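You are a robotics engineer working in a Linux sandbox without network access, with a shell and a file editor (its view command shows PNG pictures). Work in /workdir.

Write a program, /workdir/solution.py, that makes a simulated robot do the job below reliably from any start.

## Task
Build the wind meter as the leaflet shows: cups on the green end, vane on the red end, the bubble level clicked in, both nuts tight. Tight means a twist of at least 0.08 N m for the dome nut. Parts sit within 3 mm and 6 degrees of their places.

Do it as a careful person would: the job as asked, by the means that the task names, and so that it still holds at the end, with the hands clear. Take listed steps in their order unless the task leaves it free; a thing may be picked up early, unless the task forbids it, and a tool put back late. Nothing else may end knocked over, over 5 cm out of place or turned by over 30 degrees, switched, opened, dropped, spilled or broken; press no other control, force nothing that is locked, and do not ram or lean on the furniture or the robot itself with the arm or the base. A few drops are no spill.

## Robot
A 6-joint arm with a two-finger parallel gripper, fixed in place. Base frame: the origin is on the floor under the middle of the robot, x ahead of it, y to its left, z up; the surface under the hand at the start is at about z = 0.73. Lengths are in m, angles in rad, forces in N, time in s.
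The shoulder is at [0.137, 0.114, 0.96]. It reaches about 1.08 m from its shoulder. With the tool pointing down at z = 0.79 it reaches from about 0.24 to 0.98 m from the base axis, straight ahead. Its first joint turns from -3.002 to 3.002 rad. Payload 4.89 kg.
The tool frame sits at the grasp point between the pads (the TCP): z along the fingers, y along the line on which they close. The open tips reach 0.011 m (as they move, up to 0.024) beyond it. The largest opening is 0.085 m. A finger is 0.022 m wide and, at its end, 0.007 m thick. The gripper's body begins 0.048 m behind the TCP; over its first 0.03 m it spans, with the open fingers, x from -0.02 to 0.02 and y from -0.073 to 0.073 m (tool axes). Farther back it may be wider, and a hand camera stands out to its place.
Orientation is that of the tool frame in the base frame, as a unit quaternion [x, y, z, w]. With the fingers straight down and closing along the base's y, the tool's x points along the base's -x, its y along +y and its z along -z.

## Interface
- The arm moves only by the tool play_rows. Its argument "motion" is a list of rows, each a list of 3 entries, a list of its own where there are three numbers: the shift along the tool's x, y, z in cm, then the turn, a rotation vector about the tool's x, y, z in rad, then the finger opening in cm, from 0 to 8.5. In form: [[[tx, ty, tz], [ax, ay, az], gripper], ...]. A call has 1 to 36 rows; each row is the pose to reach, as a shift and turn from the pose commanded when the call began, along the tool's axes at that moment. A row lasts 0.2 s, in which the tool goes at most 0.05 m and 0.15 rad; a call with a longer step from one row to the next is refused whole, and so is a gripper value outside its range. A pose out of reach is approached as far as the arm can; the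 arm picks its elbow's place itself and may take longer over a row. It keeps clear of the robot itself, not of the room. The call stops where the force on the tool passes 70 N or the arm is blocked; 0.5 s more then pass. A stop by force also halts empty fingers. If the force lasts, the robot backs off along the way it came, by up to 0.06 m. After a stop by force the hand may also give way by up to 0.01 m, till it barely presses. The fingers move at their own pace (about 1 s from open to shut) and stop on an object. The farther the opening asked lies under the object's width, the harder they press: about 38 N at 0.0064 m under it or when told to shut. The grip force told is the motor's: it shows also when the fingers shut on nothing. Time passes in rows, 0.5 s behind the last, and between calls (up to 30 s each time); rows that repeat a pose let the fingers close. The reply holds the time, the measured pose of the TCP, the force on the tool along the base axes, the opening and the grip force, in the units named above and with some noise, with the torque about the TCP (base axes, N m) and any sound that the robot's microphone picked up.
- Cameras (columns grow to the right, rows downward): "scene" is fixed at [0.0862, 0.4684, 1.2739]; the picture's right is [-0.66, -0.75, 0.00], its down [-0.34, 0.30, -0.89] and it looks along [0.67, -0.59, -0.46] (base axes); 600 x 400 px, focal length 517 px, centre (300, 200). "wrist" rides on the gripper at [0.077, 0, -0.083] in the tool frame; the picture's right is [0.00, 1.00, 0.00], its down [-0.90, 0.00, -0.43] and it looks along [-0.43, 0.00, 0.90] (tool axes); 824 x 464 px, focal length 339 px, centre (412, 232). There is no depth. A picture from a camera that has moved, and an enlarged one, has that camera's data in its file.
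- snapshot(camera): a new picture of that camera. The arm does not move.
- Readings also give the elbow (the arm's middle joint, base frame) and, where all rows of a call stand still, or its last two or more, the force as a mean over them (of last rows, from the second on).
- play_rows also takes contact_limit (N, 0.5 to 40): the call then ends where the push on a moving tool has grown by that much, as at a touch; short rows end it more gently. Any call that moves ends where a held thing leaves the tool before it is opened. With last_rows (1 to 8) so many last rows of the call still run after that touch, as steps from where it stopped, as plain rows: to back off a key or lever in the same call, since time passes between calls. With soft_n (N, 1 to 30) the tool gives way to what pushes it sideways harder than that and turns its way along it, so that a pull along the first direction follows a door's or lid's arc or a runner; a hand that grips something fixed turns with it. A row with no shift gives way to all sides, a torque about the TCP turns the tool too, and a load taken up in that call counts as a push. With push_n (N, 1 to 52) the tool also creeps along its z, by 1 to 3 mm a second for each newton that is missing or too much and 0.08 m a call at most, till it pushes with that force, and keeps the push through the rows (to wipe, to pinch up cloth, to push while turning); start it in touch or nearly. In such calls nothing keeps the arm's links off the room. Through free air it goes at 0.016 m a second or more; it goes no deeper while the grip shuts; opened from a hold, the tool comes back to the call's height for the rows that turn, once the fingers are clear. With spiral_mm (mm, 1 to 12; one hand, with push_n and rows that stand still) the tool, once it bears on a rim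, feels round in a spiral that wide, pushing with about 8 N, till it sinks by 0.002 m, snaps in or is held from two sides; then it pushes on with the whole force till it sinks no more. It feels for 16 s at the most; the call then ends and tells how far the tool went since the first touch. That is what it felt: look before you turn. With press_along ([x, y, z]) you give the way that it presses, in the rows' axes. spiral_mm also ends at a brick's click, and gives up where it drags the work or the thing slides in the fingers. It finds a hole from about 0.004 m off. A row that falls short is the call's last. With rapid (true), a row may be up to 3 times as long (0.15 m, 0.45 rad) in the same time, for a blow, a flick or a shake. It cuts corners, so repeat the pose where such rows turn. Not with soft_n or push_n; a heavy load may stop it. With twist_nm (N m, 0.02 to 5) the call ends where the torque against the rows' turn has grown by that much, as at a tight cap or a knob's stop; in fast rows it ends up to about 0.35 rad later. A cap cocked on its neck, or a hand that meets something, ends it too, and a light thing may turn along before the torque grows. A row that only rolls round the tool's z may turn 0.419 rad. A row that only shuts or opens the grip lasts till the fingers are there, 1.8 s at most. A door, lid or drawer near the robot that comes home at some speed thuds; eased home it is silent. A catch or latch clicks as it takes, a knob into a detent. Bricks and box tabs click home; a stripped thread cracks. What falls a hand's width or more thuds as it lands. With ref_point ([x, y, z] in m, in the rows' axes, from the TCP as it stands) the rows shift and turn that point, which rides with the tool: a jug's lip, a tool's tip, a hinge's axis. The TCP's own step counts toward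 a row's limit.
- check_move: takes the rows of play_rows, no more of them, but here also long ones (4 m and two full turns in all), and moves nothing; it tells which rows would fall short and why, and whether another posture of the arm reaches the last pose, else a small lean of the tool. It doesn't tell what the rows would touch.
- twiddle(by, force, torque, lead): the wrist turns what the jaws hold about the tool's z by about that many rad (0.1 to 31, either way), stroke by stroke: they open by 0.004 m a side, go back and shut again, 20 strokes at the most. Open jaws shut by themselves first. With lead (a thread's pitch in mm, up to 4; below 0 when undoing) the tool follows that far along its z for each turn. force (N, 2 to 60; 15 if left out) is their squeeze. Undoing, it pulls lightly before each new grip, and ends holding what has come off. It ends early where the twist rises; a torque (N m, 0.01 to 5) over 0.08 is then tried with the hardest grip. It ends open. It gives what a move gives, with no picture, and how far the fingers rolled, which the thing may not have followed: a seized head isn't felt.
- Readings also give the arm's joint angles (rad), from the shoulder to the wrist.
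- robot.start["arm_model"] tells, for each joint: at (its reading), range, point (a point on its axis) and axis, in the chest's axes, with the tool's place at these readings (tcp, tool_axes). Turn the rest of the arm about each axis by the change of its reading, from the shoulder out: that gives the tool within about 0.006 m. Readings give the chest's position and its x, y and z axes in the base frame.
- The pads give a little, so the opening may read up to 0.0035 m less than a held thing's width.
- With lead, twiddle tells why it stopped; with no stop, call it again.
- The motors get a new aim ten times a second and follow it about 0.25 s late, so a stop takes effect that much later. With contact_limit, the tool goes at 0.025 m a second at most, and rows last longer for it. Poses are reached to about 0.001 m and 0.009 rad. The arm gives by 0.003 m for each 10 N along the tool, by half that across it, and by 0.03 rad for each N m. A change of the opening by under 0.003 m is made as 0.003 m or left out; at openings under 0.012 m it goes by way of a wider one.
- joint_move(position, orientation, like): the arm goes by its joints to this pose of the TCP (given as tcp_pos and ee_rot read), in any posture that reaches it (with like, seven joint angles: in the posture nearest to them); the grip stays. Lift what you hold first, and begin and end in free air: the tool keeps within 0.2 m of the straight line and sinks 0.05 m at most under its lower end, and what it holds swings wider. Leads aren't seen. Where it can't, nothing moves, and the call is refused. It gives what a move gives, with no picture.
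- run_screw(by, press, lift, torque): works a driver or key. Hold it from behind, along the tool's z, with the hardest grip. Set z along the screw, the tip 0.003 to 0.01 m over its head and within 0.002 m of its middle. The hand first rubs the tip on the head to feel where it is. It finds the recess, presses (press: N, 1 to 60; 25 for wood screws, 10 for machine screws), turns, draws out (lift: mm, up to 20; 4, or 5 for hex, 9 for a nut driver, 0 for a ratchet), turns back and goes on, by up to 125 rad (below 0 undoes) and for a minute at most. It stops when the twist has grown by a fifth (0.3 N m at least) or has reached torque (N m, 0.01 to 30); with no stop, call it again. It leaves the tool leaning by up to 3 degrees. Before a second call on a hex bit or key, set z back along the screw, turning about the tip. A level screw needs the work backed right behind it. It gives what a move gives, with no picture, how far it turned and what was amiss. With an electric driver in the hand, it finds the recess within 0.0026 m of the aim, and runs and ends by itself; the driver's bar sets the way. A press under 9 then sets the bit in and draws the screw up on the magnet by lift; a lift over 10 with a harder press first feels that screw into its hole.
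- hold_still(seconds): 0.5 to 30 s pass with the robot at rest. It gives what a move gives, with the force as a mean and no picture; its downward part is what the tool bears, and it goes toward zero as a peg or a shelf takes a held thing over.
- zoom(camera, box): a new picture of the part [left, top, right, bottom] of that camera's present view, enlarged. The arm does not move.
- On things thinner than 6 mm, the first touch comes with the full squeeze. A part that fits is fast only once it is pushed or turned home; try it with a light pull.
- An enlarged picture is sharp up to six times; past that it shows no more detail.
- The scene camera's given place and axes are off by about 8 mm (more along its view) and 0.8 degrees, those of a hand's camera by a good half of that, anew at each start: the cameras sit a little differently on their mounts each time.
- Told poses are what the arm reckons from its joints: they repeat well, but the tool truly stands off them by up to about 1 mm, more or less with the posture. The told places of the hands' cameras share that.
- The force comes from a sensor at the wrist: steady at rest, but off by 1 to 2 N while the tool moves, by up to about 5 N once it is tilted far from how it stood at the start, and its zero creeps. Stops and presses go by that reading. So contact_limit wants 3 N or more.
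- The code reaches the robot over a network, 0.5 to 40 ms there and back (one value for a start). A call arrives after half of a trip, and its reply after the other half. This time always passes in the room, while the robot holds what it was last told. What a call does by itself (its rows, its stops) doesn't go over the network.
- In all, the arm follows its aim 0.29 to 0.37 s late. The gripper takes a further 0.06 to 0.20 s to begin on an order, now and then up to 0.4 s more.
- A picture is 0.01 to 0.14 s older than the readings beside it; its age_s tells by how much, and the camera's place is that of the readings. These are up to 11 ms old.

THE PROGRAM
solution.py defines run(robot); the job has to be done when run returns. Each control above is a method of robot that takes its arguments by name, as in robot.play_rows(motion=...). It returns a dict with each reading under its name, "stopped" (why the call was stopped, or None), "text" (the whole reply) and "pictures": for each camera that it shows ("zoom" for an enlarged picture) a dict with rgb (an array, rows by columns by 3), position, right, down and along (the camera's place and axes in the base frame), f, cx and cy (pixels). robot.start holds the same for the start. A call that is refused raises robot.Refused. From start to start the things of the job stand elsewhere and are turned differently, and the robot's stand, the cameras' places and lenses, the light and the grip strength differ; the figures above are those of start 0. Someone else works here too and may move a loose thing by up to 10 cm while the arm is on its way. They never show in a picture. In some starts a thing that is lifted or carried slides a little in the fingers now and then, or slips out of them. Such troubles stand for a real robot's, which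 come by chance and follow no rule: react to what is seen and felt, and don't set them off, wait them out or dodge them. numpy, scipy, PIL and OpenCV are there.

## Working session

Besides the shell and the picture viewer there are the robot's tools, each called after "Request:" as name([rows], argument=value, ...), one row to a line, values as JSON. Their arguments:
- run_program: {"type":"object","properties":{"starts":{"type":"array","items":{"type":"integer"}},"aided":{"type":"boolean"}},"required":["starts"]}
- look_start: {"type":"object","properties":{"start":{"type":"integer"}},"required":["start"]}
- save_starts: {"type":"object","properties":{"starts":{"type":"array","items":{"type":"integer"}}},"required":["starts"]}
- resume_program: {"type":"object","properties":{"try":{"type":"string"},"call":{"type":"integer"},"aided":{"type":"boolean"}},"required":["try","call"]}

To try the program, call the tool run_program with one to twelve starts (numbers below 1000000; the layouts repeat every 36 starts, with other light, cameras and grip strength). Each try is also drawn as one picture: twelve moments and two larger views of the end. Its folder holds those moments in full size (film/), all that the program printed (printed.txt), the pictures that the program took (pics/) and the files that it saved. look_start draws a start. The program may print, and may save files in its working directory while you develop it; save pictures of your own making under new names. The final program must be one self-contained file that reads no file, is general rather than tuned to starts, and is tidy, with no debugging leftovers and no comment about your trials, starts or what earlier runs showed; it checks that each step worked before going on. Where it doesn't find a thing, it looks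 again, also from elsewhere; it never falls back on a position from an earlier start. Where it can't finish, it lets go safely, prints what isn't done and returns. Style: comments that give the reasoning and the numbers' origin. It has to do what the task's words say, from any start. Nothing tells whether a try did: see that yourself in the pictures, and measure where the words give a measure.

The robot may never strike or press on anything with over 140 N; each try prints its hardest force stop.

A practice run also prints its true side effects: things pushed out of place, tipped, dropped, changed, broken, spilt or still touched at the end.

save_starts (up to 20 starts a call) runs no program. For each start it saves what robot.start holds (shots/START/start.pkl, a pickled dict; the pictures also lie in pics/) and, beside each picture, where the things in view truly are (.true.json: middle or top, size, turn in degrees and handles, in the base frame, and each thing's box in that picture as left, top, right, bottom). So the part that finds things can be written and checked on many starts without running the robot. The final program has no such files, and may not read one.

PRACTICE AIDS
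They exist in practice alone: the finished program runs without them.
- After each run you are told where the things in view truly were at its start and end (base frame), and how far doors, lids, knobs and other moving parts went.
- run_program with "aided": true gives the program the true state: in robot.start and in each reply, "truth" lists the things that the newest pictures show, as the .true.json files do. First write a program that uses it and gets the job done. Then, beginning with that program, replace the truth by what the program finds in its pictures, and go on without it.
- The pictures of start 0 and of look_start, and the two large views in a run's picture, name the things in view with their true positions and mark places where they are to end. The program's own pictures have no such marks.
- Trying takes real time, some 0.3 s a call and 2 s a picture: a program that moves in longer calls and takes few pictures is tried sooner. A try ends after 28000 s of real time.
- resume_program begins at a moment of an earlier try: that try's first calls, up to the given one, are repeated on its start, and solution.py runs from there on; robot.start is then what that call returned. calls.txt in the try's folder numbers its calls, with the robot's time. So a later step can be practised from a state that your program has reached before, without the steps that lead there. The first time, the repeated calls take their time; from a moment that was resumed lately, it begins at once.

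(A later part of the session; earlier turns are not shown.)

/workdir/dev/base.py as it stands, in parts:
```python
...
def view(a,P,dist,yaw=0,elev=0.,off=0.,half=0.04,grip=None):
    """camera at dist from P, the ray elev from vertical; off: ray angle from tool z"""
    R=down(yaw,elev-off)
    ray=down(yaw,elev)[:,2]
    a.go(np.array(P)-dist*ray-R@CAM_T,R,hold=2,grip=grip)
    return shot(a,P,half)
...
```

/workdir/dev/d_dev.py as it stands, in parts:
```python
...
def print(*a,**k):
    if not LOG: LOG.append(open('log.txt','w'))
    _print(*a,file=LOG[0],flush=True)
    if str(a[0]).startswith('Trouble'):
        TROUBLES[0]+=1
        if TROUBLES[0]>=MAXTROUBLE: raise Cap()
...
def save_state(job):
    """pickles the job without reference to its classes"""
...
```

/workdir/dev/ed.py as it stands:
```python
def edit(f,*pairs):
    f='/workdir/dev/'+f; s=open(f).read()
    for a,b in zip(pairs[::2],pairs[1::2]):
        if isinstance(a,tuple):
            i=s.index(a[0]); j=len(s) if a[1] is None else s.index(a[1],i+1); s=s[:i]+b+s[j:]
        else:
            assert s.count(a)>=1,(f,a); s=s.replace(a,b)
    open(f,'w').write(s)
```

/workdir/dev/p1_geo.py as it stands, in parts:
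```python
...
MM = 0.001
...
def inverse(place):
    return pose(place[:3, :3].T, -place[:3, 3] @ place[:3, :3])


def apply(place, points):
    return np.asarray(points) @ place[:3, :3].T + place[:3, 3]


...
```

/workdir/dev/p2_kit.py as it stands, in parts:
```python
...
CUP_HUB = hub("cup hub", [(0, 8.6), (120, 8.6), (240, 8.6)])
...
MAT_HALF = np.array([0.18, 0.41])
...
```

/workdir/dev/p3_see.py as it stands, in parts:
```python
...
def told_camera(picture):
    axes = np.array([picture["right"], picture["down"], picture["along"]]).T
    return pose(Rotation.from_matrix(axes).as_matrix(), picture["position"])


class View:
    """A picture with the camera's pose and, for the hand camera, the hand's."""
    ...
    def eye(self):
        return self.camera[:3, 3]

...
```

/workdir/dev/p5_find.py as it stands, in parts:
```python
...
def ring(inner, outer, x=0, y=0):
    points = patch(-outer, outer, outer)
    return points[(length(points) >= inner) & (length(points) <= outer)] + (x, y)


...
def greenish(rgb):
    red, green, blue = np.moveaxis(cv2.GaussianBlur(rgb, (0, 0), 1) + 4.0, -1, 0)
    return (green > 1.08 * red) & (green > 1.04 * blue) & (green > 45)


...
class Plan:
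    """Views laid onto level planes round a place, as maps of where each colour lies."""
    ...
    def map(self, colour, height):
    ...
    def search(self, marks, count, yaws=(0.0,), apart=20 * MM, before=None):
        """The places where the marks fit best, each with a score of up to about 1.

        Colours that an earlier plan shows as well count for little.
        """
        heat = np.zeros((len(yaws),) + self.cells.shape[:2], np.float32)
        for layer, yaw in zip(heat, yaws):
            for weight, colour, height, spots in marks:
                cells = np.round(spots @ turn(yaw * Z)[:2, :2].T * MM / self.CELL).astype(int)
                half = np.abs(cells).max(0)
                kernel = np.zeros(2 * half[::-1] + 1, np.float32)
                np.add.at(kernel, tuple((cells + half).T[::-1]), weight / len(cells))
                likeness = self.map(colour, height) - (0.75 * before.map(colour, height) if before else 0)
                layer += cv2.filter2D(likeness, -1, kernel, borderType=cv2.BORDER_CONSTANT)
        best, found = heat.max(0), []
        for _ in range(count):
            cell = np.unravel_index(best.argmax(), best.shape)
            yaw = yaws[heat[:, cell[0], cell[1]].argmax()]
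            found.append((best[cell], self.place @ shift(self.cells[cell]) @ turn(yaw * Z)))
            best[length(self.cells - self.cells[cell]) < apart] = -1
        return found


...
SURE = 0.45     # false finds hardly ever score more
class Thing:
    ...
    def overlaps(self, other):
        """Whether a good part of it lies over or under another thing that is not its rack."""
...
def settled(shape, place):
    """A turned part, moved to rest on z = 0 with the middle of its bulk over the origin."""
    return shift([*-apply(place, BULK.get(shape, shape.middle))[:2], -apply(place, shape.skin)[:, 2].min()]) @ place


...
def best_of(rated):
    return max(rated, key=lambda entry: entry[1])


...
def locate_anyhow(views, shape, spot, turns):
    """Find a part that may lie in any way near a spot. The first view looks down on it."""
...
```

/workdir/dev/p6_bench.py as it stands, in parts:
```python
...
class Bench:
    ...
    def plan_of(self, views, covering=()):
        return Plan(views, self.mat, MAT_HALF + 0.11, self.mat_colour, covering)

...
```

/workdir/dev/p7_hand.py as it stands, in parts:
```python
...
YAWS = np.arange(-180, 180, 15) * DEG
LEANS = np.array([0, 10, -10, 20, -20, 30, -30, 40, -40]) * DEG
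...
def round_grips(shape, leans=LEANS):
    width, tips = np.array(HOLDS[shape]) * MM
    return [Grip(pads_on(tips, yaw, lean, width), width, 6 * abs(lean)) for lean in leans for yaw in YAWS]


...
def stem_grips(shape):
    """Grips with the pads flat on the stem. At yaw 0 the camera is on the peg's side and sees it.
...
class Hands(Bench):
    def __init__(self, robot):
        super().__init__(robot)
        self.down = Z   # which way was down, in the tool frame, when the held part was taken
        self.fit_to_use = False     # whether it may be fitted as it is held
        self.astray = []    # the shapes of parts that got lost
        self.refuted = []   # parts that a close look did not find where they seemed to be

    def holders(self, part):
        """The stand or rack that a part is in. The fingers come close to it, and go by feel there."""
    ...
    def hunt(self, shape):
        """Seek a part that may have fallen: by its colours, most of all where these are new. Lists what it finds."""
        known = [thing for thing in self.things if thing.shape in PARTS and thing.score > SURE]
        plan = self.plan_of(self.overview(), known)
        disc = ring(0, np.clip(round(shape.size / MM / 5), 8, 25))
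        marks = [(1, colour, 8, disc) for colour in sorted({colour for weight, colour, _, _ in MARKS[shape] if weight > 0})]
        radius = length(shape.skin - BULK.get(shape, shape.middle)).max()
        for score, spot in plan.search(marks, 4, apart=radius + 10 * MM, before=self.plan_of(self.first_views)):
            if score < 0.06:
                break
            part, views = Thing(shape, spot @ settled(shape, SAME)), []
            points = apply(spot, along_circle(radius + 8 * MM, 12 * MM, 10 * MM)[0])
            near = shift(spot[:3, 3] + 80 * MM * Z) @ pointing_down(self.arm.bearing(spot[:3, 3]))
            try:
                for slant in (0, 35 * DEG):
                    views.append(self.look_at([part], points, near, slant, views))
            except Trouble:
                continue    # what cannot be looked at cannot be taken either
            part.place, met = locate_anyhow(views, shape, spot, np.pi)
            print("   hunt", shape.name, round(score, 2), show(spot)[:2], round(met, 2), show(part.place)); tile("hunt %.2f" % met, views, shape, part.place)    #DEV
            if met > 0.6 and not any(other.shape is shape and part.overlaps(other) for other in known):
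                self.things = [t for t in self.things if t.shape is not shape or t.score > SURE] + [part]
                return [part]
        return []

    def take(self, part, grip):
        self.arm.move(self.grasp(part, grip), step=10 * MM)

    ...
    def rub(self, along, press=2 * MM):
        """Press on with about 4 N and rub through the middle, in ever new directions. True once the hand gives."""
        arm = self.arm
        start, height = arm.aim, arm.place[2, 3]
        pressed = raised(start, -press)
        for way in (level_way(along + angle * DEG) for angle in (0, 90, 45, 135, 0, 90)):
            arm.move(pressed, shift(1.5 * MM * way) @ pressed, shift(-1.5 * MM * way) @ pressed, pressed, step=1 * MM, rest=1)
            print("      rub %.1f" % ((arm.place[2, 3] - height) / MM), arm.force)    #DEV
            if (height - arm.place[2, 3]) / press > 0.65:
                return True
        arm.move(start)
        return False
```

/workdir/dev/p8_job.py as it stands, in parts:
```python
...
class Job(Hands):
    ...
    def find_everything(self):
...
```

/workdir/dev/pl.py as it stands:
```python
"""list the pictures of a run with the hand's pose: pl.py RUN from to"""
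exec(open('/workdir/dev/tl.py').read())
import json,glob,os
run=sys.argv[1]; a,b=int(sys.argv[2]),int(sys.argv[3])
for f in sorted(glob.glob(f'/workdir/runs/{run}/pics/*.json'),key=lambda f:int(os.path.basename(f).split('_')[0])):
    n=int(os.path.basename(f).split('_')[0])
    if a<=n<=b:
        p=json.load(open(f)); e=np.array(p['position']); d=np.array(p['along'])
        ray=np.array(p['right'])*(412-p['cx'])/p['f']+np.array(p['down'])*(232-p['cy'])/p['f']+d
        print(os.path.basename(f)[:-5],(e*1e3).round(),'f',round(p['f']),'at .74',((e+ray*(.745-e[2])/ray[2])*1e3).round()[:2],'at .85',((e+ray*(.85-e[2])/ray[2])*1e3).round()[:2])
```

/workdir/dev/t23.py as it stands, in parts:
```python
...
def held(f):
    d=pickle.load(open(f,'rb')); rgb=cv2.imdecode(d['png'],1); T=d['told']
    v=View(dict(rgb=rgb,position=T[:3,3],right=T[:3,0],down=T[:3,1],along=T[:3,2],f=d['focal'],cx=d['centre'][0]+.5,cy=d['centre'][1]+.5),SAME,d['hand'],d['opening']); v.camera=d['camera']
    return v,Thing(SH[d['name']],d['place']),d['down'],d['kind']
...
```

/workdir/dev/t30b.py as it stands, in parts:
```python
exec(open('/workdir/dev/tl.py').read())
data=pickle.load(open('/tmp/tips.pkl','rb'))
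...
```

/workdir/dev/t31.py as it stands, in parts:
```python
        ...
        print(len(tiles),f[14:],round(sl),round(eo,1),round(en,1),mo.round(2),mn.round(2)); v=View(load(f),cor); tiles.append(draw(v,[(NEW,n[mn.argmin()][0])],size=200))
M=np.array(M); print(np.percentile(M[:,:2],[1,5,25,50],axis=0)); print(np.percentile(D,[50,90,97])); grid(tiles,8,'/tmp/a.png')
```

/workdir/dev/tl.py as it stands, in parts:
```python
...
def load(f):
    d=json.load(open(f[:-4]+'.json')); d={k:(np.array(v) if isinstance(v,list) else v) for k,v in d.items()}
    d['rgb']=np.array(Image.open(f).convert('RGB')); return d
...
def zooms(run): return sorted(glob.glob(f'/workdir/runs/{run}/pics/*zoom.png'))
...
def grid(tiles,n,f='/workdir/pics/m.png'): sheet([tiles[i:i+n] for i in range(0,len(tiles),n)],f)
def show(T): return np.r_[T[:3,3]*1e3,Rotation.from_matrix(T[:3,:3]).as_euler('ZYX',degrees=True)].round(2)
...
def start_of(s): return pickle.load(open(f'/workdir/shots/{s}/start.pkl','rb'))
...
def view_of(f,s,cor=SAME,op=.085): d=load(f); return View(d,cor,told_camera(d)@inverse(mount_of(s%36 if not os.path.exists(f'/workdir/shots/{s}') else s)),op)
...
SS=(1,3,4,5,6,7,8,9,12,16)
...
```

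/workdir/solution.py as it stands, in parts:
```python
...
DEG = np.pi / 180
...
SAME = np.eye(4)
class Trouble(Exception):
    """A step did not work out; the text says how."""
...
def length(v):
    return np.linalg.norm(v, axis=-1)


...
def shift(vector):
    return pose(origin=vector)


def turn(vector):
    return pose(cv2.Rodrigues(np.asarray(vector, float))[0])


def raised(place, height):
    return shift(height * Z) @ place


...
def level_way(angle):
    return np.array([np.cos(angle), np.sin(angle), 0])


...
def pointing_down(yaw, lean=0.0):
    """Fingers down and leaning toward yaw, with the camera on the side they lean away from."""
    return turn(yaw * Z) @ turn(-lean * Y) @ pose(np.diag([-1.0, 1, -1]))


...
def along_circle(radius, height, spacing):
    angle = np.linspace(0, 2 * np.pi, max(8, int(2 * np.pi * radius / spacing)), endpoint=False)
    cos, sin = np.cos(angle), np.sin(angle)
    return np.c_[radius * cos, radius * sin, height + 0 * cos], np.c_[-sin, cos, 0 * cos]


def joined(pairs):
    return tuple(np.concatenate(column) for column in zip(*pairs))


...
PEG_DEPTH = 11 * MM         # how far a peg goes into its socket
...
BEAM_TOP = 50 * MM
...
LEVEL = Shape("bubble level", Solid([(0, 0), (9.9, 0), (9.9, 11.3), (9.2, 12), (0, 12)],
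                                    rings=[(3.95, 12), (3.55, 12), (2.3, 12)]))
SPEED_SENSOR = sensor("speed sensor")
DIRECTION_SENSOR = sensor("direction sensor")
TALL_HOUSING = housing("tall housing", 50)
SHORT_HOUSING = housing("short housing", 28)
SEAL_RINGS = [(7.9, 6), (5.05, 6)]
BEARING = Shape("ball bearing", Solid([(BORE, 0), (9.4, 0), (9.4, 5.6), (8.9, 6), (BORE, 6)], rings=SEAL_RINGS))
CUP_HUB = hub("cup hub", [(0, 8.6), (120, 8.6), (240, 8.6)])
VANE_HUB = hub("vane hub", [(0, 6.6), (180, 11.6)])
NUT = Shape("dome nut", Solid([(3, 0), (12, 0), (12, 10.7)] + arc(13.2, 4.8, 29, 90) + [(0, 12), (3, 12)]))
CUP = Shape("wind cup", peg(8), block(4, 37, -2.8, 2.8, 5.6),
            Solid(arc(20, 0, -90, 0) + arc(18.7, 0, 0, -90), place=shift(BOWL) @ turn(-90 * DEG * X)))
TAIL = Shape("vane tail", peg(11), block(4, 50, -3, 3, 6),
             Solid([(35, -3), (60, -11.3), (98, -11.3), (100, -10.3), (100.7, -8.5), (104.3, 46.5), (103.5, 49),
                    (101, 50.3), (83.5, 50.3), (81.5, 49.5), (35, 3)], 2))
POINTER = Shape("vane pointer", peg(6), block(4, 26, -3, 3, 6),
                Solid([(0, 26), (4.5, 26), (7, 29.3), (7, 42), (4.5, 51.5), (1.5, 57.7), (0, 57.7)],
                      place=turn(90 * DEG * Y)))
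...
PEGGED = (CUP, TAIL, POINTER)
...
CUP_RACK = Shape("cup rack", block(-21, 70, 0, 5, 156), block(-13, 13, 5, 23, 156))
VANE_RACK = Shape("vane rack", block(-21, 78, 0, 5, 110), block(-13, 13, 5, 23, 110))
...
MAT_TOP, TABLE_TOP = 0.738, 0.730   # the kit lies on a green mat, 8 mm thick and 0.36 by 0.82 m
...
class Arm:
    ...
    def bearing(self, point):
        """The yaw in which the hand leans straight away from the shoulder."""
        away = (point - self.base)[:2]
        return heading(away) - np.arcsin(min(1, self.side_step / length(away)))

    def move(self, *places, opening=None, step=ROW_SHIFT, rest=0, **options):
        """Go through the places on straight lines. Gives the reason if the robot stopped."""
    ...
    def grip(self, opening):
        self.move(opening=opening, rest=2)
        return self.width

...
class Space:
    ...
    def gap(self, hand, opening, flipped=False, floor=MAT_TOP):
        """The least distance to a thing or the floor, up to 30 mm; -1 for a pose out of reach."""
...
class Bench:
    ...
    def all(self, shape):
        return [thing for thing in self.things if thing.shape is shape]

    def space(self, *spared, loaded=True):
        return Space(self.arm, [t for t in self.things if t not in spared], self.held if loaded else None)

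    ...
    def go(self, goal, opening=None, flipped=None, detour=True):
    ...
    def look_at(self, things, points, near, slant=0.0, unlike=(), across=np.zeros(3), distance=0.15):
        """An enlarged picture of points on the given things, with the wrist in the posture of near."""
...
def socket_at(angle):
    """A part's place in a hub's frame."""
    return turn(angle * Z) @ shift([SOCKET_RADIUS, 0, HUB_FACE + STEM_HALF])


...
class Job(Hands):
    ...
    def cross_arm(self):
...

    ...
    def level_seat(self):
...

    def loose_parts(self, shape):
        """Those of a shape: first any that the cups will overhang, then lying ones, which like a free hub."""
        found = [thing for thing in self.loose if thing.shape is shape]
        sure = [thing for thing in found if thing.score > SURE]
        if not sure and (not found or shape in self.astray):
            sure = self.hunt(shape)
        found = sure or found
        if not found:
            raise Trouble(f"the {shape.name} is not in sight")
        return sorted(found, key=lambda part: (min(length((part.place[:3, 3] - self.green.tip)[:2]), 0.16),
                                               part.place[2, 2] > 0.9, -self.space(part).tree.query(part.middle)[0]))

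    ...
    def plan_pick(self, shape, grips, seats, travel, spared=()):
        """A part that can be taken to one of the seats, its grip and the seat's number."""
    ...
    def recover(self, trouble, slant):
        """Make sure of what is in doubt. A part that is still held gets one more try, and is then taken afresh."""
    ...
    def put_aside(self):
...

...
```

View /workdir/runs/038_start25/film.png

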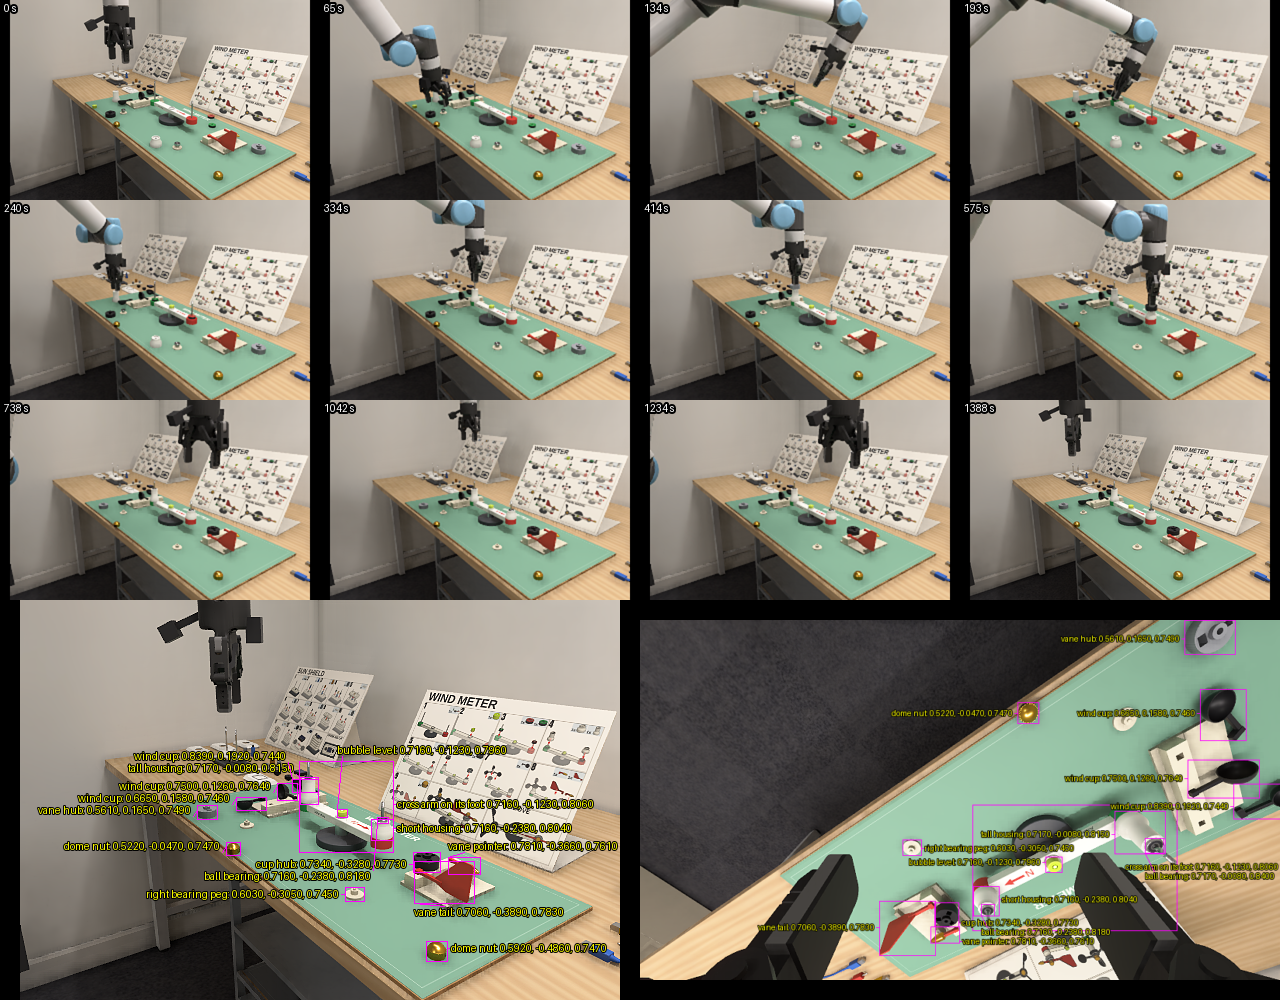

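```bash
cd /workdir/dev; cat tl.py; python pl.py 038_start25 0 2000 | awk 'NR>=60 && NR<=125'; sed -n 395,470p ../runs/038_start25/calls.txt | tr '\n' ';'
```

```text
import glob,json,pickle,time,sys,os
from PIL import Image
for f in sorted(glob.glob("/workdir/dev/p[1-8]*.py")): exec(compile(open(f).read(),f,'exec'))
np.set_printoptions(precision=4, suppress=True, linewidth=200)
def load(f):
    d=json.load(open(f[:-4]+'.json')); d={k:(np.array(v) if isinstance(v,list) else v) for k,v in d.items()}
    d['rgb']=np.array(Image.open(f).convert('RGB')); return d
COR0=shift(np.array([-2.9213,-0.7908,-0.7435])*MM)@turn(np.array([-13.6588,3.9999,10.2507])*MM)
def zooms(run): return sorted(glob.glob(f'/workdir/runs/{run}/pics/*zoom.png'))
def draw(v,items,crop=True,size=400,gamma=.7):
    im=(255*(v.rgb/255.)**gamma).astype(np.uint8).copy(); allp=[]
    for sh,T in items:
        uv=v.project(apply(T,v.outline(sh,T,900)[0])); allp.append(uv)
    uv=np.concatenate(allp)
    if len(uv)==0: return np.zeros((size,size,3),np.uint8)
    lo,hi=uv.min(0),uv.max(0); c=(lo+hi)/2; h=(hi-lo).max()/2*1.12+5; k=size/2/h
    M=np.array([[-k,0,size/2+k*c[0]],[0,-k,size/2+k*c[1]]]); im=cv2.warpAffine(im,M,(size,size),flags=cv2.INTER_CUBIC)
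    for p in uv@M[:,:2].T+M[:,2]:
        x,y=np.round(p).astype(int)
        if 0<=x<size-1 and 0<=y<size-1: im[y:y+1+(size>380),x:x+1+(size>380)]=(255,0,255)
    return im
def sheet(rows,f='/workdir/pics/m.png'):
    R=[np.hstack([np.pad(i,((0,max(j.shape[0] for j in r)-i.shape[0]),(0,4),(0,0))) for i in r]) for r in rows]
    Image.fromarray(np.vstack([np.pad(r,((0,4),(0,max(j.shape[1] for j in R)-r.shape[1]),(0,0))) for r in R])).save(f)
def grid(tiles,n,f='/workdir/pics/m.png'): sheet([tiles[i:i+n] for i in range(0,len(tiles),n)],f)
def show(T): return np.r_[T[:3,3]*1e3,Rotation.from_matrix(T[:3,:3]).as_euler('ZYX',degrees=True)].round(2)
def sharp(vs,sh,T,sig=.2*MM):
    s=[]
    for v in vs:
        P,W=v.outline(sh,T,700)
        if len(P)<8: continue
        px=v.pixel_size(T[:3,3]); _,_,off,st=v.steps_across(apply(T,P),W@T[:3,:3].T,8)
        s.append((st**2/(st**2+FAINT**2)*np.exp(-.5*(off/max(.8,sig/px))**2)).max(1).mean())
    return np.mean(s)
def tune(make,dims,sets,sl,steps=(.5,.25,.12)):
    dims=dict(dims); Ts=[T for vs,T in sets]
    def ev(d,refit):
        sh=make(**d); tot=0; out=[]
        for (vs,_),T in zip(sets,Ts):
            if refit: T,_=fit(vs,sh,T,sl,reach=.6*MM)
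            out.append(T); tot+=sharp(vs,sh,T)
        return tot/len(sets),out
    for st in steps:
        best,Ts=ev(dims,True)
        for k in dims:
            for sg in (1,-1):
                while True:
                    d=dict(dims);d[k]+=sg*st; s,t=ev(d,REFIT)
                    if s>best+1e-4: best,dims,Ts=s,d,t
                    else: break
    print(make(**dims).name,round(best,3),{k:round(v,2) for k,v in dims.items()},[show(T) for T in Ts][:2]); return dims,Ts
REFIT=True
at=lambda x,y,z=.738,a=0: shift([x,y,z])@turn(a*DEG*Z)
class R_: pass
def start_of(s): return pickle.load(open(f'/workdir/shots/{s}/start.pkl','rb'))
def truth(s):
    out={}
    for c in ('scene','wrist'):
        for t in json.load(open(f'/workdir/shots/{s}/pics/000_{c}.true.json'))['things']: out[(t['name'],tuple(t['centre']))]=t
    return list(out.values())
def mount_of(s):
    st=start_of(s); return inverse(pose(Rotation.from_quat(st['ee_rot']).as_matrix(),st['tcp_pos']))@told_camera(st['pictures']['wrist'])
def view_of(f,s,cor=SAME,op=.085): d=load(f); return View(d,cor,told_camera(d)@inverse(mount_of(s%36 if not os.path.exists(f'/workdir/shots/{s}') else s)),op)
def overview(s): return [view_of(f,s) for f in zooms(f'007_start{s}')[:6]]
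SS=(1,3,4,5,6,7,8,9,12,16)
SH={v.name:v for v in list(globals().values()) if isinstance(v,Shape)}
def over(v,items,scale=1):
    im=v.rgb.copy()
    for sh,T in items:
        for x,y in v.project(apply(T,v.outline(sh,T,900)[0])).round().astype(int):
            if 0<=x<im.shape[1] and 0<=y<im.shape[0]: im[y,x]=(255,0,255)
    return cv2.resize(im[::-1,::-1],None,fx=scale,fy=scale,interpolation=cv2.INTER_AREA)
def cor_of(run,s):
    """recompute the calibration of a run from its pictures"""
    import re
    l=[x for x in open(f'/workdir/runs/{run}/log.txt') if x.strip().startswith('calibration [')][0]
    a=np.array(re.findall(r'-?\d+\.?\d*',l),float)
    return shift(a[:3]*MM)@pose(Rotation.from_euler('ZYX',a[3:6],degrees=True).as_matrix())

279_zoom [ 539. -247.  876.] f 1542 at .74 [ 603. -303.] at .85 [ 551. -258.]
284_zoom [ 548. -251.  856.] f 1279 at .74 [ 610. -308.] at .85 [ 551. -254.]
288_zoom [ 719. -239.  989.] f 1829 at .74 [ 707. -230.] at .85 [ 712. -234.]
290_zoom [ 648. -202.  975.] f 1281 at .74 [ 803. -283.] at .85 [ 733. -246.]
304_zoom [ 639. -197.  959.] f 963 at .74 [ 769. -266.] at .85 [ 705. -232.]
306_zoom [532.  58. 899.] f 934 at .74 [541.  59.] at .85 [535.  58.]
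309_zoom [460.  70. 872.] f 925 at .74 [539.  60.] at .85 [473.  68.]
314_zoom [472.  82. 861.] f 832 at .74 [547.  59.] at .85 [479.  80.]
317_zoom [ 714. -241.  991.] f 1135 at .74 [ 717. -237.] at .85 [ 716. -239.]
319_zoom [ 646. -203.  994.] f 836 at .74 [ 796. -279.] at .85 [ 733. -247.]
387_zoom [ 511. -405. 1110.] f 508 at .74 [ 593. -405.] at .85 [ 569. -405.]
389_zoom [ 511. -125. 1110.] f 508 at .74 [ 593. -126.] at .85 [ 569. -126.]
391_zoom [ 510.  156. 1109.] f 508 at .74 [592. 155.] at .85 [568. 155.]
393_zoom [ 720.  156. 1109.] f 508 at .74 [802. 155.] at .85 [778. 155.]
395_zoom [ 722. -125. 1109.] f 508 at .74 [ 803. -126.] at .85 [ 779. -125.]
398_zoom [ 721. -405. 1110.] f 508 at .74 [ 802. -406.] at .85 [ 779. -405.]
400_zoom [ 716. -238.  988.] f 1826 at .74 [ 704. -228.] at .85 [ 709. -232.]
402_zoom [ 642. -194.  960.] f 960 at .74 [ 768. -264.] at .85 [ 706. -229.]
405_zoom [ 511. -405. 1110.] f 508 at .74 [ 592. -405.] at .85 [ 569. -405.]
407_zoom [ 511. -125. 1109.] f 508 at .74 [ 592. -125.] at .85 [ 569. -125.]
409_zoom [ 510.  155. 1110.] f 508 at .74 [592. 155.] at .85 [568. 155.]
411_zoom [ 720.  155. 1109.] f 508 at .74 [800. 156.] at .85 [777. 156.]
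413_zoom [ 721. -125. 1109.] f 508 at .74 [ 802. -125.] at .85 [ 779. -125.]
415_zoom [ 721. -405. 1110.] f 508 at .74 [ 802. -404.] at .85 [ 779. -404.]
417_zoom [ 461. -326.  897.] f 671 at .74 [ 474. -340.] at .85 [ 465. -330.]
419_zoom [ 428. -279.  873.] f 786 at .74 [ 476. -343.] at .85 [ 436. -291.]
421_zoom [ 463. -363.  897.] f 672 at .74 [ 475. -379.] at .85 [ 467. -368.]
423_zoom [ 431. -315.  873.] f 794 at .74 [ 477. -381.] at .85 [ 439. -327.]
425_zoom [ 463. -399.  896.] f 669 at .74 [ 475. -414.] at .85 [ 467. -404.]
428_zoom [ 434. -350.  873.] f 790 at .74 [ 477. -417.] at .85 [ 442. -362.]
430_zoom [ 462. -277.  897.] f 672 at .74 [ 476. -291.] at .85 [ 467. -281.]
432_zoom [ 425. -233.  873.] f 790 at .74 [ 478. -293.] at .85 [ 435. -244.]
434_zoom [ 511. -405. 1109.] f 508 at .74 [ 593. -406.] at .85 [ 569. -406.]
436_zoom [ 511. -124. 1109.] f 508 at .74 [ 593. -126.] at .85 [ 569. -125.]
438_zoom [ 510.  155. 1109.] f 508 at .74 [592. 156.] at .85 [568. 156.]
440_zoom [ 721.  155. 1109.] f 508 at .74 [802. 156.] at .85 [778. 156.]
442_zoom [ 721. -125. 1109.] f 508 at .74 [ 802. -125.] at .85 [ 779. -125.]
444_zoom [ 721. -405. 1109.] f 508 at .74 [ 802. -404.] at .85 [ 779. -405.]
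447_zoom [ 511. -405. 1109.] f 508 at .74 [ 592. -404.] at .85 [ 569. -404.]
449_zoom [ 511. -125. 1110.] f 508 at .74 [ 593. -125.] at .85 [ 569. -125.]
451_zoom [ 510.  155. 1109.] f 508 at .74 [592. 156.] at .85 [568. 155.]
453_zoom [ 721.  155. 1109.] f 508 at .74 [802. 155.] at .85 [778. 155.]
455_zoom [ 721. -125. 1109.] f 508 at .74 [ 802. -124.] at .85 [ 779. -124.]
457_zoom [ 721. -406. 1109.] f 508 at .74 [ 802. -405.] at .85 [ 779. -405.]
459_zoom [ 462. -365.  897.] f 672 at .74 [ 475. -380.] at .85 [ 466. -370.]
461_zoom [ 431. -317.  872.] f 791 at .74 [ 477. -383.] at .85 [ 439. -329.]
463_zoom [ 457. -130.  897.] f 672 at .74 [ 474. -140.] at .85 [ 462. -133.]
465_zoom [411. -95. 872.] f 794 at .74 [ 476. -142.] at .85 [ 422. -103.]
467_zoom [458. -96. 897.] f 671 at .74 [ 475. -105.] at .85 [463. -99.]
469_zoom [409. -65. 872.] f 782 at .74 [ 477. -106.] at .85 [421. -72.]
472_zoom [456. -57. 897.] f 671 at .74 [474. -63.] at .85 [462. -59.]
474_zoom [405. -29. 872.] f 786 at .74 [477. -64.] at .85 [418. -35.]
476_zoom [ 388. -405. 1060.] f 508 at .74 [ 590. -406.] at .85 [ 523. -405.]
478_zoom [ 388. -125. 1060.] f 508 at .74 [ 590. -124.] at .85 [ 522. -124.]
480_zoom [ 388.  155. 1060.] f 508 at .74 [590. 154.] at .85 [523. 155.]
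482_zoom [ 598.  156. 1060.] f 508 at .74 [800. 155.] at .85 [733. 155.]
484_zoom [ 598. -126. 1060.] f 508 at .74 [ 800. -125.] at .85 [ 733. -125.]
486_zoom [ 598. -405. 1060.] f 508 at .74 [ 800. -404.] at .85 [ 733. -404.]
489_zoom [ 511. -405. 1110.] f 508 at .74 [ 594. -405.] at .85 [ 570. -405.]
491_zoom [ 510. -125. 1109.] f 508 at .74 [ 593. -126.] at .85 [ 569. -125.]
493_zoom [ 511.  155. 1109.] f 508 at .74 [593. 155.] at .85 [569. 155.]
495_zoom [ 721.  155. 1109.] f 508 at .74 [802. 154.] at .85 [779. 154.]
497_zoom [ 721. -125. 1109.] f 508 at .74 [ 803. -125.] at .85 [ 779. -125.]
499_zoom [ 721. -405. 1109.] f 508 at .74 [ 803. -405.] at .85 [ 779. -405.]
501_zoom [ 463. -295.  898.] f 669 at .74 [ 476. -309.] at .85 [ 467. -299.]
503_zoom [ 427. -249.  873.] f 789 at .74 [ 478. -310.] at .85 [ 436. -260.]
395 692.4 s zoom;396 695.2 s play_rows;397 695.3 s zoom;398 698.0 s play_rows;399 698.1 s zoom;400 700.3 s play_rows;401 700.3 s zoom;402 702.9 s play_rows;403 702.9 s zoom;404 705.5 s play_rows;405 705.5 s zoom;406 737.6 s play_rows;407 737.6 s zoom;408 740.2 s play_rows;409 740.3 s zoom;410 742.9 s play_rows;411 742.9 s zoom;412 745.1 s play_rows;413 745.1 s zoom;414 747.7 s play_rows;415 747.7 s zoom;416 750.3 s play_rows;417 750.3 s zoom;418 754.5 s play_rows;419 754.5 s zoom;420 756.6 s play_rows;421 756.6 s zoom;422 764.0 s play_rows;423 764.0 s zoom;424 765.9 s play_rows;425 765.9 s zoom;426 772.7 s play_rows;427 772.8 s zoom;428 774.6 s play_rows;429 774.6 s zoom;430 781.0 s play_rows;431 781.0 s zoom;432 783.0 s play_rows;433 783.1 s zoom;434 790.8 s play_rows;435 790.8 s zoom;436 793.6 s play_rows;437 793.6 s zoom;438 796.5 s play_rows;439 796.5 s zoom;440 799.1 s play_rows;441 799.1 s zoom;442 802.1 s play_rows;443 802.1 s zoom;444 804.7 s play_rows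;445 804.7 s zoom;446 835.0 s play_rows;447 835.0 s zoom;448 837.8 s play_rows;449 837.8 s zoom;450 840.6 s play_rows;451 840.6 s zoom;452 843.0 s play_rows;453 843.1 s zoom;454 845.8 s play_rows;455 845.9 s zoom;456 848.7 s play_rows;457 848.7 s zoom;458 852.7 s play_rows;459 852.7 s zoom;460 854.5 s play_rows;461 854.5 s zoom;462 861.3 s play_rows;463 861.3 s zoom;464 863.4 s play_rows;465 863.4 s zoom;466 870.5 s play_rows;467 870.5 s zoom;468 872.5 s play_rows;469 872.6 s zoom;470 879.3 s play_rows;
```

```bash
cd /workdir/dev; python pl.py 038_start25 0 40 | head -24; ls ../shots | tr '\n' ' '
```

```text
000_wrist [ 427. -129. 1088.] f 339 at .74 [ 590. -129.] at .85 [ 540. -129.]
000_scene [ 156. -859. 1134.] f 523 at .74 [ 907. -197.] at .85 [ 704. -375.]
002_zoom [ 535. -399. 1110.] f 508 at .74 [ 618. -400.] at .85 [ 594. -400.]
005_zoom [ 540. -119. 1109.] f 508 at .74 [ 623. -120.] at .85 [ 599. -120.]
007_zoom [ 544.  161. 1109.] f 508 at .74 [627. 160.] at .85 [603. 160.]
010_zoom [ 754.  157. 1109.] f 508 at .74 [836. 156.] at .85 [812. 156.]
012_zoom [ 750. -122. 1110.] f 508 at .74 [ 832. -124.] at .85 [ 808. -123.]
015_zoom [ 719. -402. 1104.] f 508 at .74 [ 826. -404.] at .85 [ 795. -403.]
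018_zoom [562.  63. 991.] f 1981 at .74 [598.  57.] at .85 [583.  60.]
020_zoom [544.  65. 882.] f 1008 at .74 [610.  56.] at .85 [559.  63.]
023_zoom [603.  58. 894.] f 1132 at .74 [603.  57.] at .85 [603.  58.]
025_zoom [532.  77. 886.] f 1027 at .74 [616.  62.] at .85 [554.  74.]
028_zoom [629.  68. 892.] f 1123 at .74 [601.  59.] at .85 [621.  66.]
030_zoom [636. 143. 886.] f 1085 at .74 [589.  54.] at .85 [624. 120.]
034_zoom [647. -22. 885.] f 1095 at .74 [591.  58.] at .85 [633.  -1.]
036_zoom [529.  57. 885.] f 1015 at .74 [618.  50.] at .85 [551.  55.]
039_zoom [528. 184. 893.] f 1199 at .74 [527. 187.] at .85 [528. 185.]
0 1 10 11 12 13 14 15 16 17 18 2 3 4 5 6 7 8 9 
```

Request:
save_starts(starts=[22,23,24,25])

```text
shots/22: start.pkl, pics/000_scene.true.json, pics/000_wrist.true.json
shots/23: start.pkl, pics/000_scene.true.json, pics/000_wrist.true.json
shots/24: start.pkl, pics/000_scene.true.json, pics/000_wrist.true.json
shots/25: start.pkl, pics/000_scene.true.json, pics/000_wrist.true.json
```

```bash
cd /workdir/dev; cat > rp.py <<'E'
"""rebuild a Job's first survey from the pictures of a run"""
exec(open('/workdir/dev/tl.py').read())
import builtins
def tile(*a,**k): pass
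def dump_held(*a): pass
def replay(run,s):
    class Rb:
        class Refused(Exception): pass
        start=start_of(s)
    job=Job(Rb()); fs=sorted(zooms(run),key=lambda f:int(os.path.basename(f).split('_')[0])); it=iter(fs)
    def zoom(box=None):
        d=load(next(it)); hand=told_camera(d)@inverse(job.eye.mount); job.arm.place=hand; job.arm.aim=hand.copy(); return View(d,job.eye.correction,hand,.085)
    job.eye.zoom=zoom; job.go=lambda *a,**k: None; job.eye.centre_on_tool=lambda h: None
    job.find_everything()
    job.view=lambda n: (lambda d: View(d,job.eye.correction,told_camera(d)@inverse(job.eye.mount),.085))(load(f'/workdir/runs/{run}/pics/{n:03d}_zoom.png'))
    return job
E
cat > t32.py <<'E'
exec(open('/workdir/dev/rp.py').read())
job=replay('038_start25',25); print(show(job.mat))
now=job.plan_of([job.view(n) for n in range(405,416,2)]); first=job.plan_of(job.first_views)
a,b=now.map('black',8),first.map('black',8)
grid([np.repeat((np.clip(x,0,1)*255).astype(np.uint8)[...,None],3,2) for x in (b,a,a-.75*b)],3,'/tmp/a.png')
disc=ring(0,np.clip(round(CUP_HUB.size/MM/5),8,25))
for sc,p in now.search([(1,'black',8,disc)],10,apart=.035,before=first): print(round(sc,2),show(p)[:2],apply(inverse(job.mat),p[:3,3])[:2])
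E
python t32.py
```

```text
   stock 22 [('dome nut', np.float64(0.38)), ('bubble le', np.float64(0.31))]
   calibration [-2.81  0.89 16.84  0.31  0.25 -0.3 ] 0.06
   stock 22 [('bubble le', np.float64(0.34))]
[ 689.82 -125.09  738.      0.08    0.      0.  ]
1.0 [ 478.13 -349.39] [-0.212 -0.224]
1.0 [ 478.18 -387.39] [-0.212 -0.262]
1.0 [ 478.23 -423.39] [-0.212 -0.298]
1.0 [ 480.06 -299.38] [-0.21  -0.174]
1.0 [ 477.85 -147.39] [-0.212 -0.022]
1.0 [ 478.01 -263.39] [-0.212 -0.138]
1.0 [481.71 -47.38] [-0.208  0.078]
1.0 [477.6   34.61] [-0.212  0.16 ]
1.0 [ 479.95 -215.38] [-0.21 -0.09]
1.0 [ 477.8  -111.39] [-0.212  0.014]
```

View /tmp/a.png

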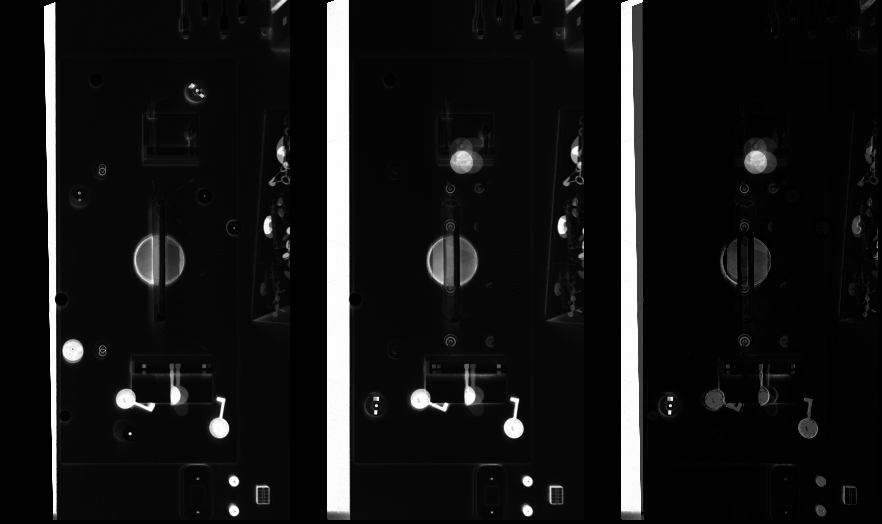

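```bash
cd /workdir/dev; cat e9.py; cat lg.sh; cat > t33.py <<'E'
exec(open('/workdir/dev/tl.py').read())
for s in SS:
    cor,mat,things=pickle.load(open(f'/tmp/k{s}.pkl','rb')); vs=[view_of(f,s,cor) for f in zooms(f'007_start{s}')[:6]]
    col=np.median(np.concatenate([v.rgb[greenish(v.rgb)] for v in vs]),0)
    p=Plan(vs,mat,MAT_HALF+.11,col); m=p.map('black',8); r=np.median(m,0); x=p.cells[0,:,0]
    print(s,'dark strip x',(x[r>.5].min(),x[r>.5].max()) if (r>.5).any() else None)
E
python t33.py
```

```text
KEYS={(.2895,-.374):'A',(.5427,.1406):'B'}
PLAN={'A':[('carry',LEVEL,1),('carry',SPEED_SENSOR,1),('carry',TALL_HOUSING,1),('carry',BEARING,1),('draw',VANE_HUB,1),('carry',CUP_HUB,2),('socket',CUP,1),('socket',TAIL,1),('carry',NUT,1)],
      'B':[('held',DIRECTION_SENSOR,1),('mid',SHORT_HOUSING,1),('carry',VANE_HUB,1),('draw',CUP_HUB,1),('held',VANE_HUB,4),('held',CUP,2),('held',POINTER,1),('held',NUT,2)]}
class Dropper(Job):
    plan=[]; counts={}
    def due(s,when):
        k=(when,s.held.shape); s.counts[k]=s.counts.get(k,0)+1
        return k+(s.counts[k],) in s.plan
    def drop(s):
        arm=s.arm; o=arm.opening; print('DROP',s.held.shape.name,show(arm.place@s.held.place)); arm.loaded=False
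        arm.move(opening=arm.width+8*MM,rest=4); arm.grip(o); arm.loaded=True; print('   width',arm.width,arm.holding)
        raise Trouble('dropped by the harness')
    def carry(s,*a,**k):
        r=super().carry(*a,**k)
        if s.due('carry'): s.drop()
        return r
    def check_held(s):
        if s.fit_to_use and s.held.shape and s.arm.place[2,3]>.83 and s.due('held'): s.drop()
        super().check_held()
    def lower(s,seat,*a):
        if s.held.shape in PEGGED and s.due('socket'):
            s.arm.feel(-10*MM*Z); s.drop()
        elif s.held.shape is SHORT_HOUSING and s.due('mid'):
            s.arm.feel(-14*MM*Z); s.drop()
        super().lower(seat,*a)
    def rise(s,h,rest=0):
        super().rise(h,rest)
        if rest and s.held and s.held.shape in HUBS:
            s.ups=getattr(s,'ups',0)+1
            if s.ups>=4 and s.due('draw'): s.drop()
def run(robot):
    spy=Spy(robot); job=Dropper(spy); job.k=0
    Dropper.plan=PLAN.get(next((v for k,v in KEYS.items() if length(np.array(robot.start['tcp_pos'][:2])-k)<.003),None),[])
    steps=job.steps()
    try:
        while job.k<len(steps):
            print('##',job.k,steps[job.k][0],'call',spy.n,'t',spy.clock,'wall',round(time.monotonic()-T0)); job.arm.told=''; save_state(job)
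            job.attempt(*steps[job.k][1:]); job.k+=1
        print('## done call',spy.n,'t',spy.clock); job.arm.told=''; save_state(job)
    except Trouble as e: print('GAVE UP',e); _print('GAVE UP',job.k,e)
    except Cap: _print('CAP'); return
    except Exception: print(traceback.format_exc()); _print('CRASH'); return
    try: job.withdraw()
    except Exception: print(traceback.format_exc())
MAXTROUBLE=22; MAXWALL=5400
#!/bin/bash
# compact log: lg.sh run
head -3000 /workdir/runs/$1/log.txt | sed -E 's/stops so far: [0-9]+, the hardest at [0-9]+ N( \| )?//; s/\(the readings are from after.*//; s/np.float64//g; s/ +/ /g; s/\[ /[/g; s/ \]/]/g; s/-0\. /0 /g; s/\. / /g' | grep -vE '^ \[[0-9]+ [a-z_]+\] $' | grep -v '^ tile' | cut -c1-${2:-220}
1 dark strip x (np.float64(-0.1979999999999999), np.float64(-0.1859999999999999))
3 dark strip x (np.float64(-0.22799999999999992), np.float64(-0.1899999999999999))
4 dark strip x (np.float64(-0.24599999999999994), np.float64(-0.1879999999999999))
5 dark strip x (np.float64(-0.25999999999999995), np.float64(-0.1859999999999999))
6 dark strip x (np.float64(-0.27199999999999996), np.float64(-0.1939999999999999))
7 dark strip x (np.float64(-0.24399999999999994), np.float64(-0.1899999999999999))
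8 dark strip x (np.float64(-0.24399999999999994), np.float64(-0.1939999999999999))
9 dark strip x (np.float64(-0.21999999999999992), np.float64(-0.1899999999999999))
12 dark strip x (np.float64(-0.24799999999999994), np.float64(-0.2019999999999999))
16 dark strip x (np.float64(-0.21999999999999992), np.float64(-0.1859999999999999))
```

```bash
cd /workdir/dev; python - <<'E'
from ed import edit
edit('p5_find.py',
'''        Colours that an earlier plan shows as well count for little.
''','''        Colours that an earlier plan shows as well count for little. Nor does the floor count
        then, which is dark and begins 6 to 22 mm short of the mat.
''',
'''                likeness = self.map(colour, height) - (0.75 * before.map(colour, height) if before else 0)
''','''                likeness = self.map(colour, height)
                if before:
                    likeness = (likeness - 0.75 * before.map(colour, height)) * (self.cells[..., 0] > -MAT_HALF[0] - 4 * MM)
''')
edit('p7_hand.py',
'''        self.refuted = []   # parts that a close look did not find where they seemed to be
''','''        self.refuted = []   # parts that a close look did not find where they seemed to be
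        self.searched = []  # spots where a lost part was sought in vain
''',
('''        for score, spot in plan.search(marks, 4, apart''','''    def take(self, part, grip):'''),
'''        found = plan.search(marks, 10, apart=radius + 10 * MM, before=self.plan_of(self.first_views))
        spots = sorted((spot for score, spot in found if score > 0.06), key=lambda spot: sum(
            kind is shape and length((other - spot)[:3, 3]) < 15 * MM for kind, other in self.searched))
        print("   spots", [(round(float(score), 2), show(spot)[:2].round().tolist()) for score, spot in found[:6]])    #DEV
        for spot in spots[:3]:
            part = self.search_spot(shape, spot, radius)
            if part and not any(other.shape is shape and part.overlaps(other) for other in known):
                self.things = [t for t in self.things if t.shape is not shape or t.score > SURE] + [part]
                return [part]
            self.searched.append((shape, spot))
        return []

    def search_spot(self, shape, spot, radius):
        """The part at a spot, or None. It may have landed on a rack or on the cross arm, up to 50 mm high."""
        part, views, around = Thing(shape, spot @ settled(shape, SAME)), [], self.space().points
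        top = min(around[length((around - spot[:3, 3])[:, :2]) < 20 * MM, 2].max(initial=MAT_TOP) - MAT_TOP, BEAM_TOP)
        points = apply(spot, joined(along_circle(radius + 8 * MM, 12 * MM + ground, 10 * MM) for ground in (0, top))[0])
        near = shift(spot[:3, 3] + 80 * MM * Z) @ pointing_down(self.arm.bearing(spot[:3, 3]))
        try:
            for slant in (0, 35 * DEG):
                views.append(self.look_at([part], points, near, slant, views))
        except Trouble:
            return None     # what cannot be looked at cannot be taken either
        fits = []
        for ground in np.arange(0, top + 6 * MM, (23 if shape in PEGGED else 12) * MM):
            fits.append(locate_anyhow(views, shape, raised(spot, ground), np.pi))
            if fits[-1][1] > 0.75:
                break
        part.place, met = best_of(fits)
        print("   hunt", shape.name, show(spot)[:2], [round(float(f[1]), 2) for f in fits], show(part.place)); tile("hunt %.2f" % met, views, shape, part.place)    #DEV
        return part if met > 0.6 else None

''')
E
cat > e13.py <<'E'

NAMES={LEVEL:'level',SPEED_SENSOR:'speed',DIRECTION_SENSOR:'direction',TALL_HOUSING:'tall',SHORT_HOUSING:'short',BEARING:'ball bearing',CUP_HUB:'cup hub',VANE_HUB:'vane hub',CUP:'wind cup',TAIL:'tail',POINTER:'pointer',NUT:'nut'}
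class Spy2(Spy):
    seen={}
    def __getattr__(s,k):
        g=Spy.__getattr__(s,k)
        def h(**kw):
            r=g(**kw)
            if k=='zoom':
                t=r.get('truth') or []
                if isinstance(t,dict): t=sum((v if isinstance(v,list) else v.get('things',[]) for v in t.values()),[])
                for x in t:
                    if isinstance(x,dict) and 'centre' in x: Spy2.seen[x['name'],tuple(np.round(x['centre'],3).tolist())]=s.n
            return r
        return h
class Tester(Job):
    others=[]
    @property
    def loose(s): return Job.loose.fget(s)
    def loose_parts(s,shape):
        hidden=[t for t in s.things if t.shape is shape and any(length(t.middle-o)<.012 for o in s.others)]
        found=[t for t in s.loose if t.shape is shape and t not in hidden]; sure=[t for t in found if t.score>SURE]
        if not sure and (not found or shape in s.astray): sure=s.hunt(shape)
        found=sure or found
        if not found: raise Trouble(f"the {shape.name} is not in sight")
        return found
    def pick(s,shape):
        if s.held and s.held.shape is not shape: s.put_aside()
        if s.held: return
        end=s.green if shape in s.green.heights or shape is CUP else s.red
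        if shape in PEGGED:
            seats=[(end.seat(CUP_HUB)@socket_at(a),0) for a in YAWS[::2]]; s.take(*s.plan_pick(shape,stem_grips(shape),seats,2*PEG_DEPTH)[:2])
        else:
            seat=s.level_seat() if shape is LEVEL else end.seat(shape)
            s.take(*s.plan_pick(shape,round_grips(shape,LEANS[:1 if shape is NUT else 3 if shape is BEARING else 9]),[(seat@turn(y*Z),0) for y in YAWS],10*MM if shape in(LEVEL,BEARING) else end.tip[2]-seat[2,3])[:2])
    def throw(s,shape,kind,rng):
        arm=s.arm; space=s.space()
        for _ in range(60):
            end=s.ends[rng.integers(2)]; rack=s.all((CUP_RACK,VANE_RACK)[rng.integers(2)])[0]
            p={'rail':apply(rack.place,[rng.uniform(-.018,.018),rng.uniform(-.05,.05),0]),'rack':apply(rack.place,[rng.uniform(.02,.07),rng.uniform(-.05,.05),0]),
               'foot':s.cross_arm.middle+rng.uniform(.02,.05)*level_way(rng.uniform(0,7)),'beam':apply(s.cross_arm.place,[rng.uniform(-.09,.09),rng.uniform(-.01,.01),0]),
               'shaft':end.tip+rng.uniform(.012,.035)*level_way(rng.uniform(0,7)),'near':end.tip+rng.uniform(.04,.09)*level_way(rng.uniform(0,7))}[kind]
            p=np.r_[p[:2],rng.uniform(.865,.90)]; now=arm.place@s.held.place
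            goal=shift(p-apply(now,shape.middle))@arm.aim
            if space.gap(goal,arm.width,arm.flipped)>.006: break
        s.go(goal,flipped=arm.flipped); o=arm.opening; print('DROP',shape.name,kind,show(arm.place@s.held.place),'call',arm.robot.n); arm.loaded=False
        arm.move(opening=arm.width+8*MM,rest=4); arm.grip(o); arm.loaded=True
    def attempt(s,step,*a,last=None):
        for slant in np.array([0,0,20,-12,10])[bool(last):]*DEG:
            try:
                if last: s.recover(last,slant)
                return step(*a)
            except (Trouble,s.arm.robot.Refused) as t: print(f'Trouble: {t}'); last=t
        raise Trouble(last)
def run(robot):
    spy=Spy2(robot); job=Tester(spy); key=int(abs(robot.start['tcp_pos'][1])*1e4); rng=np.random.default_rng(key+SEED)
    order=ORDERS[min(ORDERS,key=lambda k:abs(k-robot.start['tcp_pos'][1]))]
    try:
        job.attempt(job.find_everything); job.attempt(job.bring_near)
        for shape,kinds in order:
            print('##',shape.name,'call',spy.n,'t',spy.clock,'wall',round(time.monotonic()-T0)); job.others=[]; job.arm.told=''
            try: job.attempt(job.pick,shape)
            except Trouble as e: print('RESULT not picked',shape.name,e); continue
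            job.others=[t.middle for t in job.things if t.shape is shape]
            for kind in kinds.split():
                try: job.throw(shape,kind,rng)
                except Trouble as e: print('throw failed',e)
                n0,t0,tr=spy.n,time.monotonic(),TROUBLES[0]; save_state(job)
                try: job.attempt(job.pick,shape,last=Trouble('dropped')); res='ok'
                except Trouble as e: res='LOST '+str(e)
                where=[k[1] for k,n in Spy2.seen.items() if n>n0 and NAMES[shape] in k[0]]
                print('RESULT',shape.name,kind,res,'troubles',TROUBLES[0]-tr,'calls',n0,spy.n,'wall',round(time.monotonic()-t0),where[:4])
                if res!='ok': break
            try: job.put_aside()
            except Trouble as e:
                print('put aside failed',e)
                try: job.recover(e,0); job.put_aside()
                except Trouble as e: print('again',e)
    except Trouble as e: print('GAVE UP',e)
    except Cap: _print('CAP'); return
    except Exception: print(traceback.format_exc()); _print('CRASH'); return
MAXTROUBLE=80; MAXWALL=2700; MAXCALLS=3000; SEED=0
E
python - <<'E'
import pickle
for s in (22,23,24,25): print(s,pickle.load(open(f'/workdir/shots/{s}/start.pkl','rb'))['tcp_pos'])
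import json; print(json.load(open('/workdir/shots/22/pics/000_wrist.true.json'))['things'][0])
E
grep -rl "truth" /workdir/runs/00[0-4]*/solution.py | head -3; grep -h "truth" /workdir/runs/00[0-4]*/solution.py | head -5
```

```text
22 [0.5598, 0.0258, 1.0603]
23 [0.4305, -0.381, 1.0134]
24 [0.5637, 0.1555, 1.0595]
25 [0.5039, -0.1288, 1.0051]
{'name': 'cross arm on its foot', 'centre': [0.768, 0.025, 0.806], 'size': [0.269, 0.1, 0.136], 'yaw': -90.0, 'tilt': 0, 'foot_top_z': [0.738, 0.874], 'box': [307, 260, 528, 369]}
/workdir/runs/003_start0/solution.py
/workdir/runs/004_start0/solution.py
    def truth(s):
        return s.last.get('truth')
    def truth(s):
        return s.last.get('truth')
```

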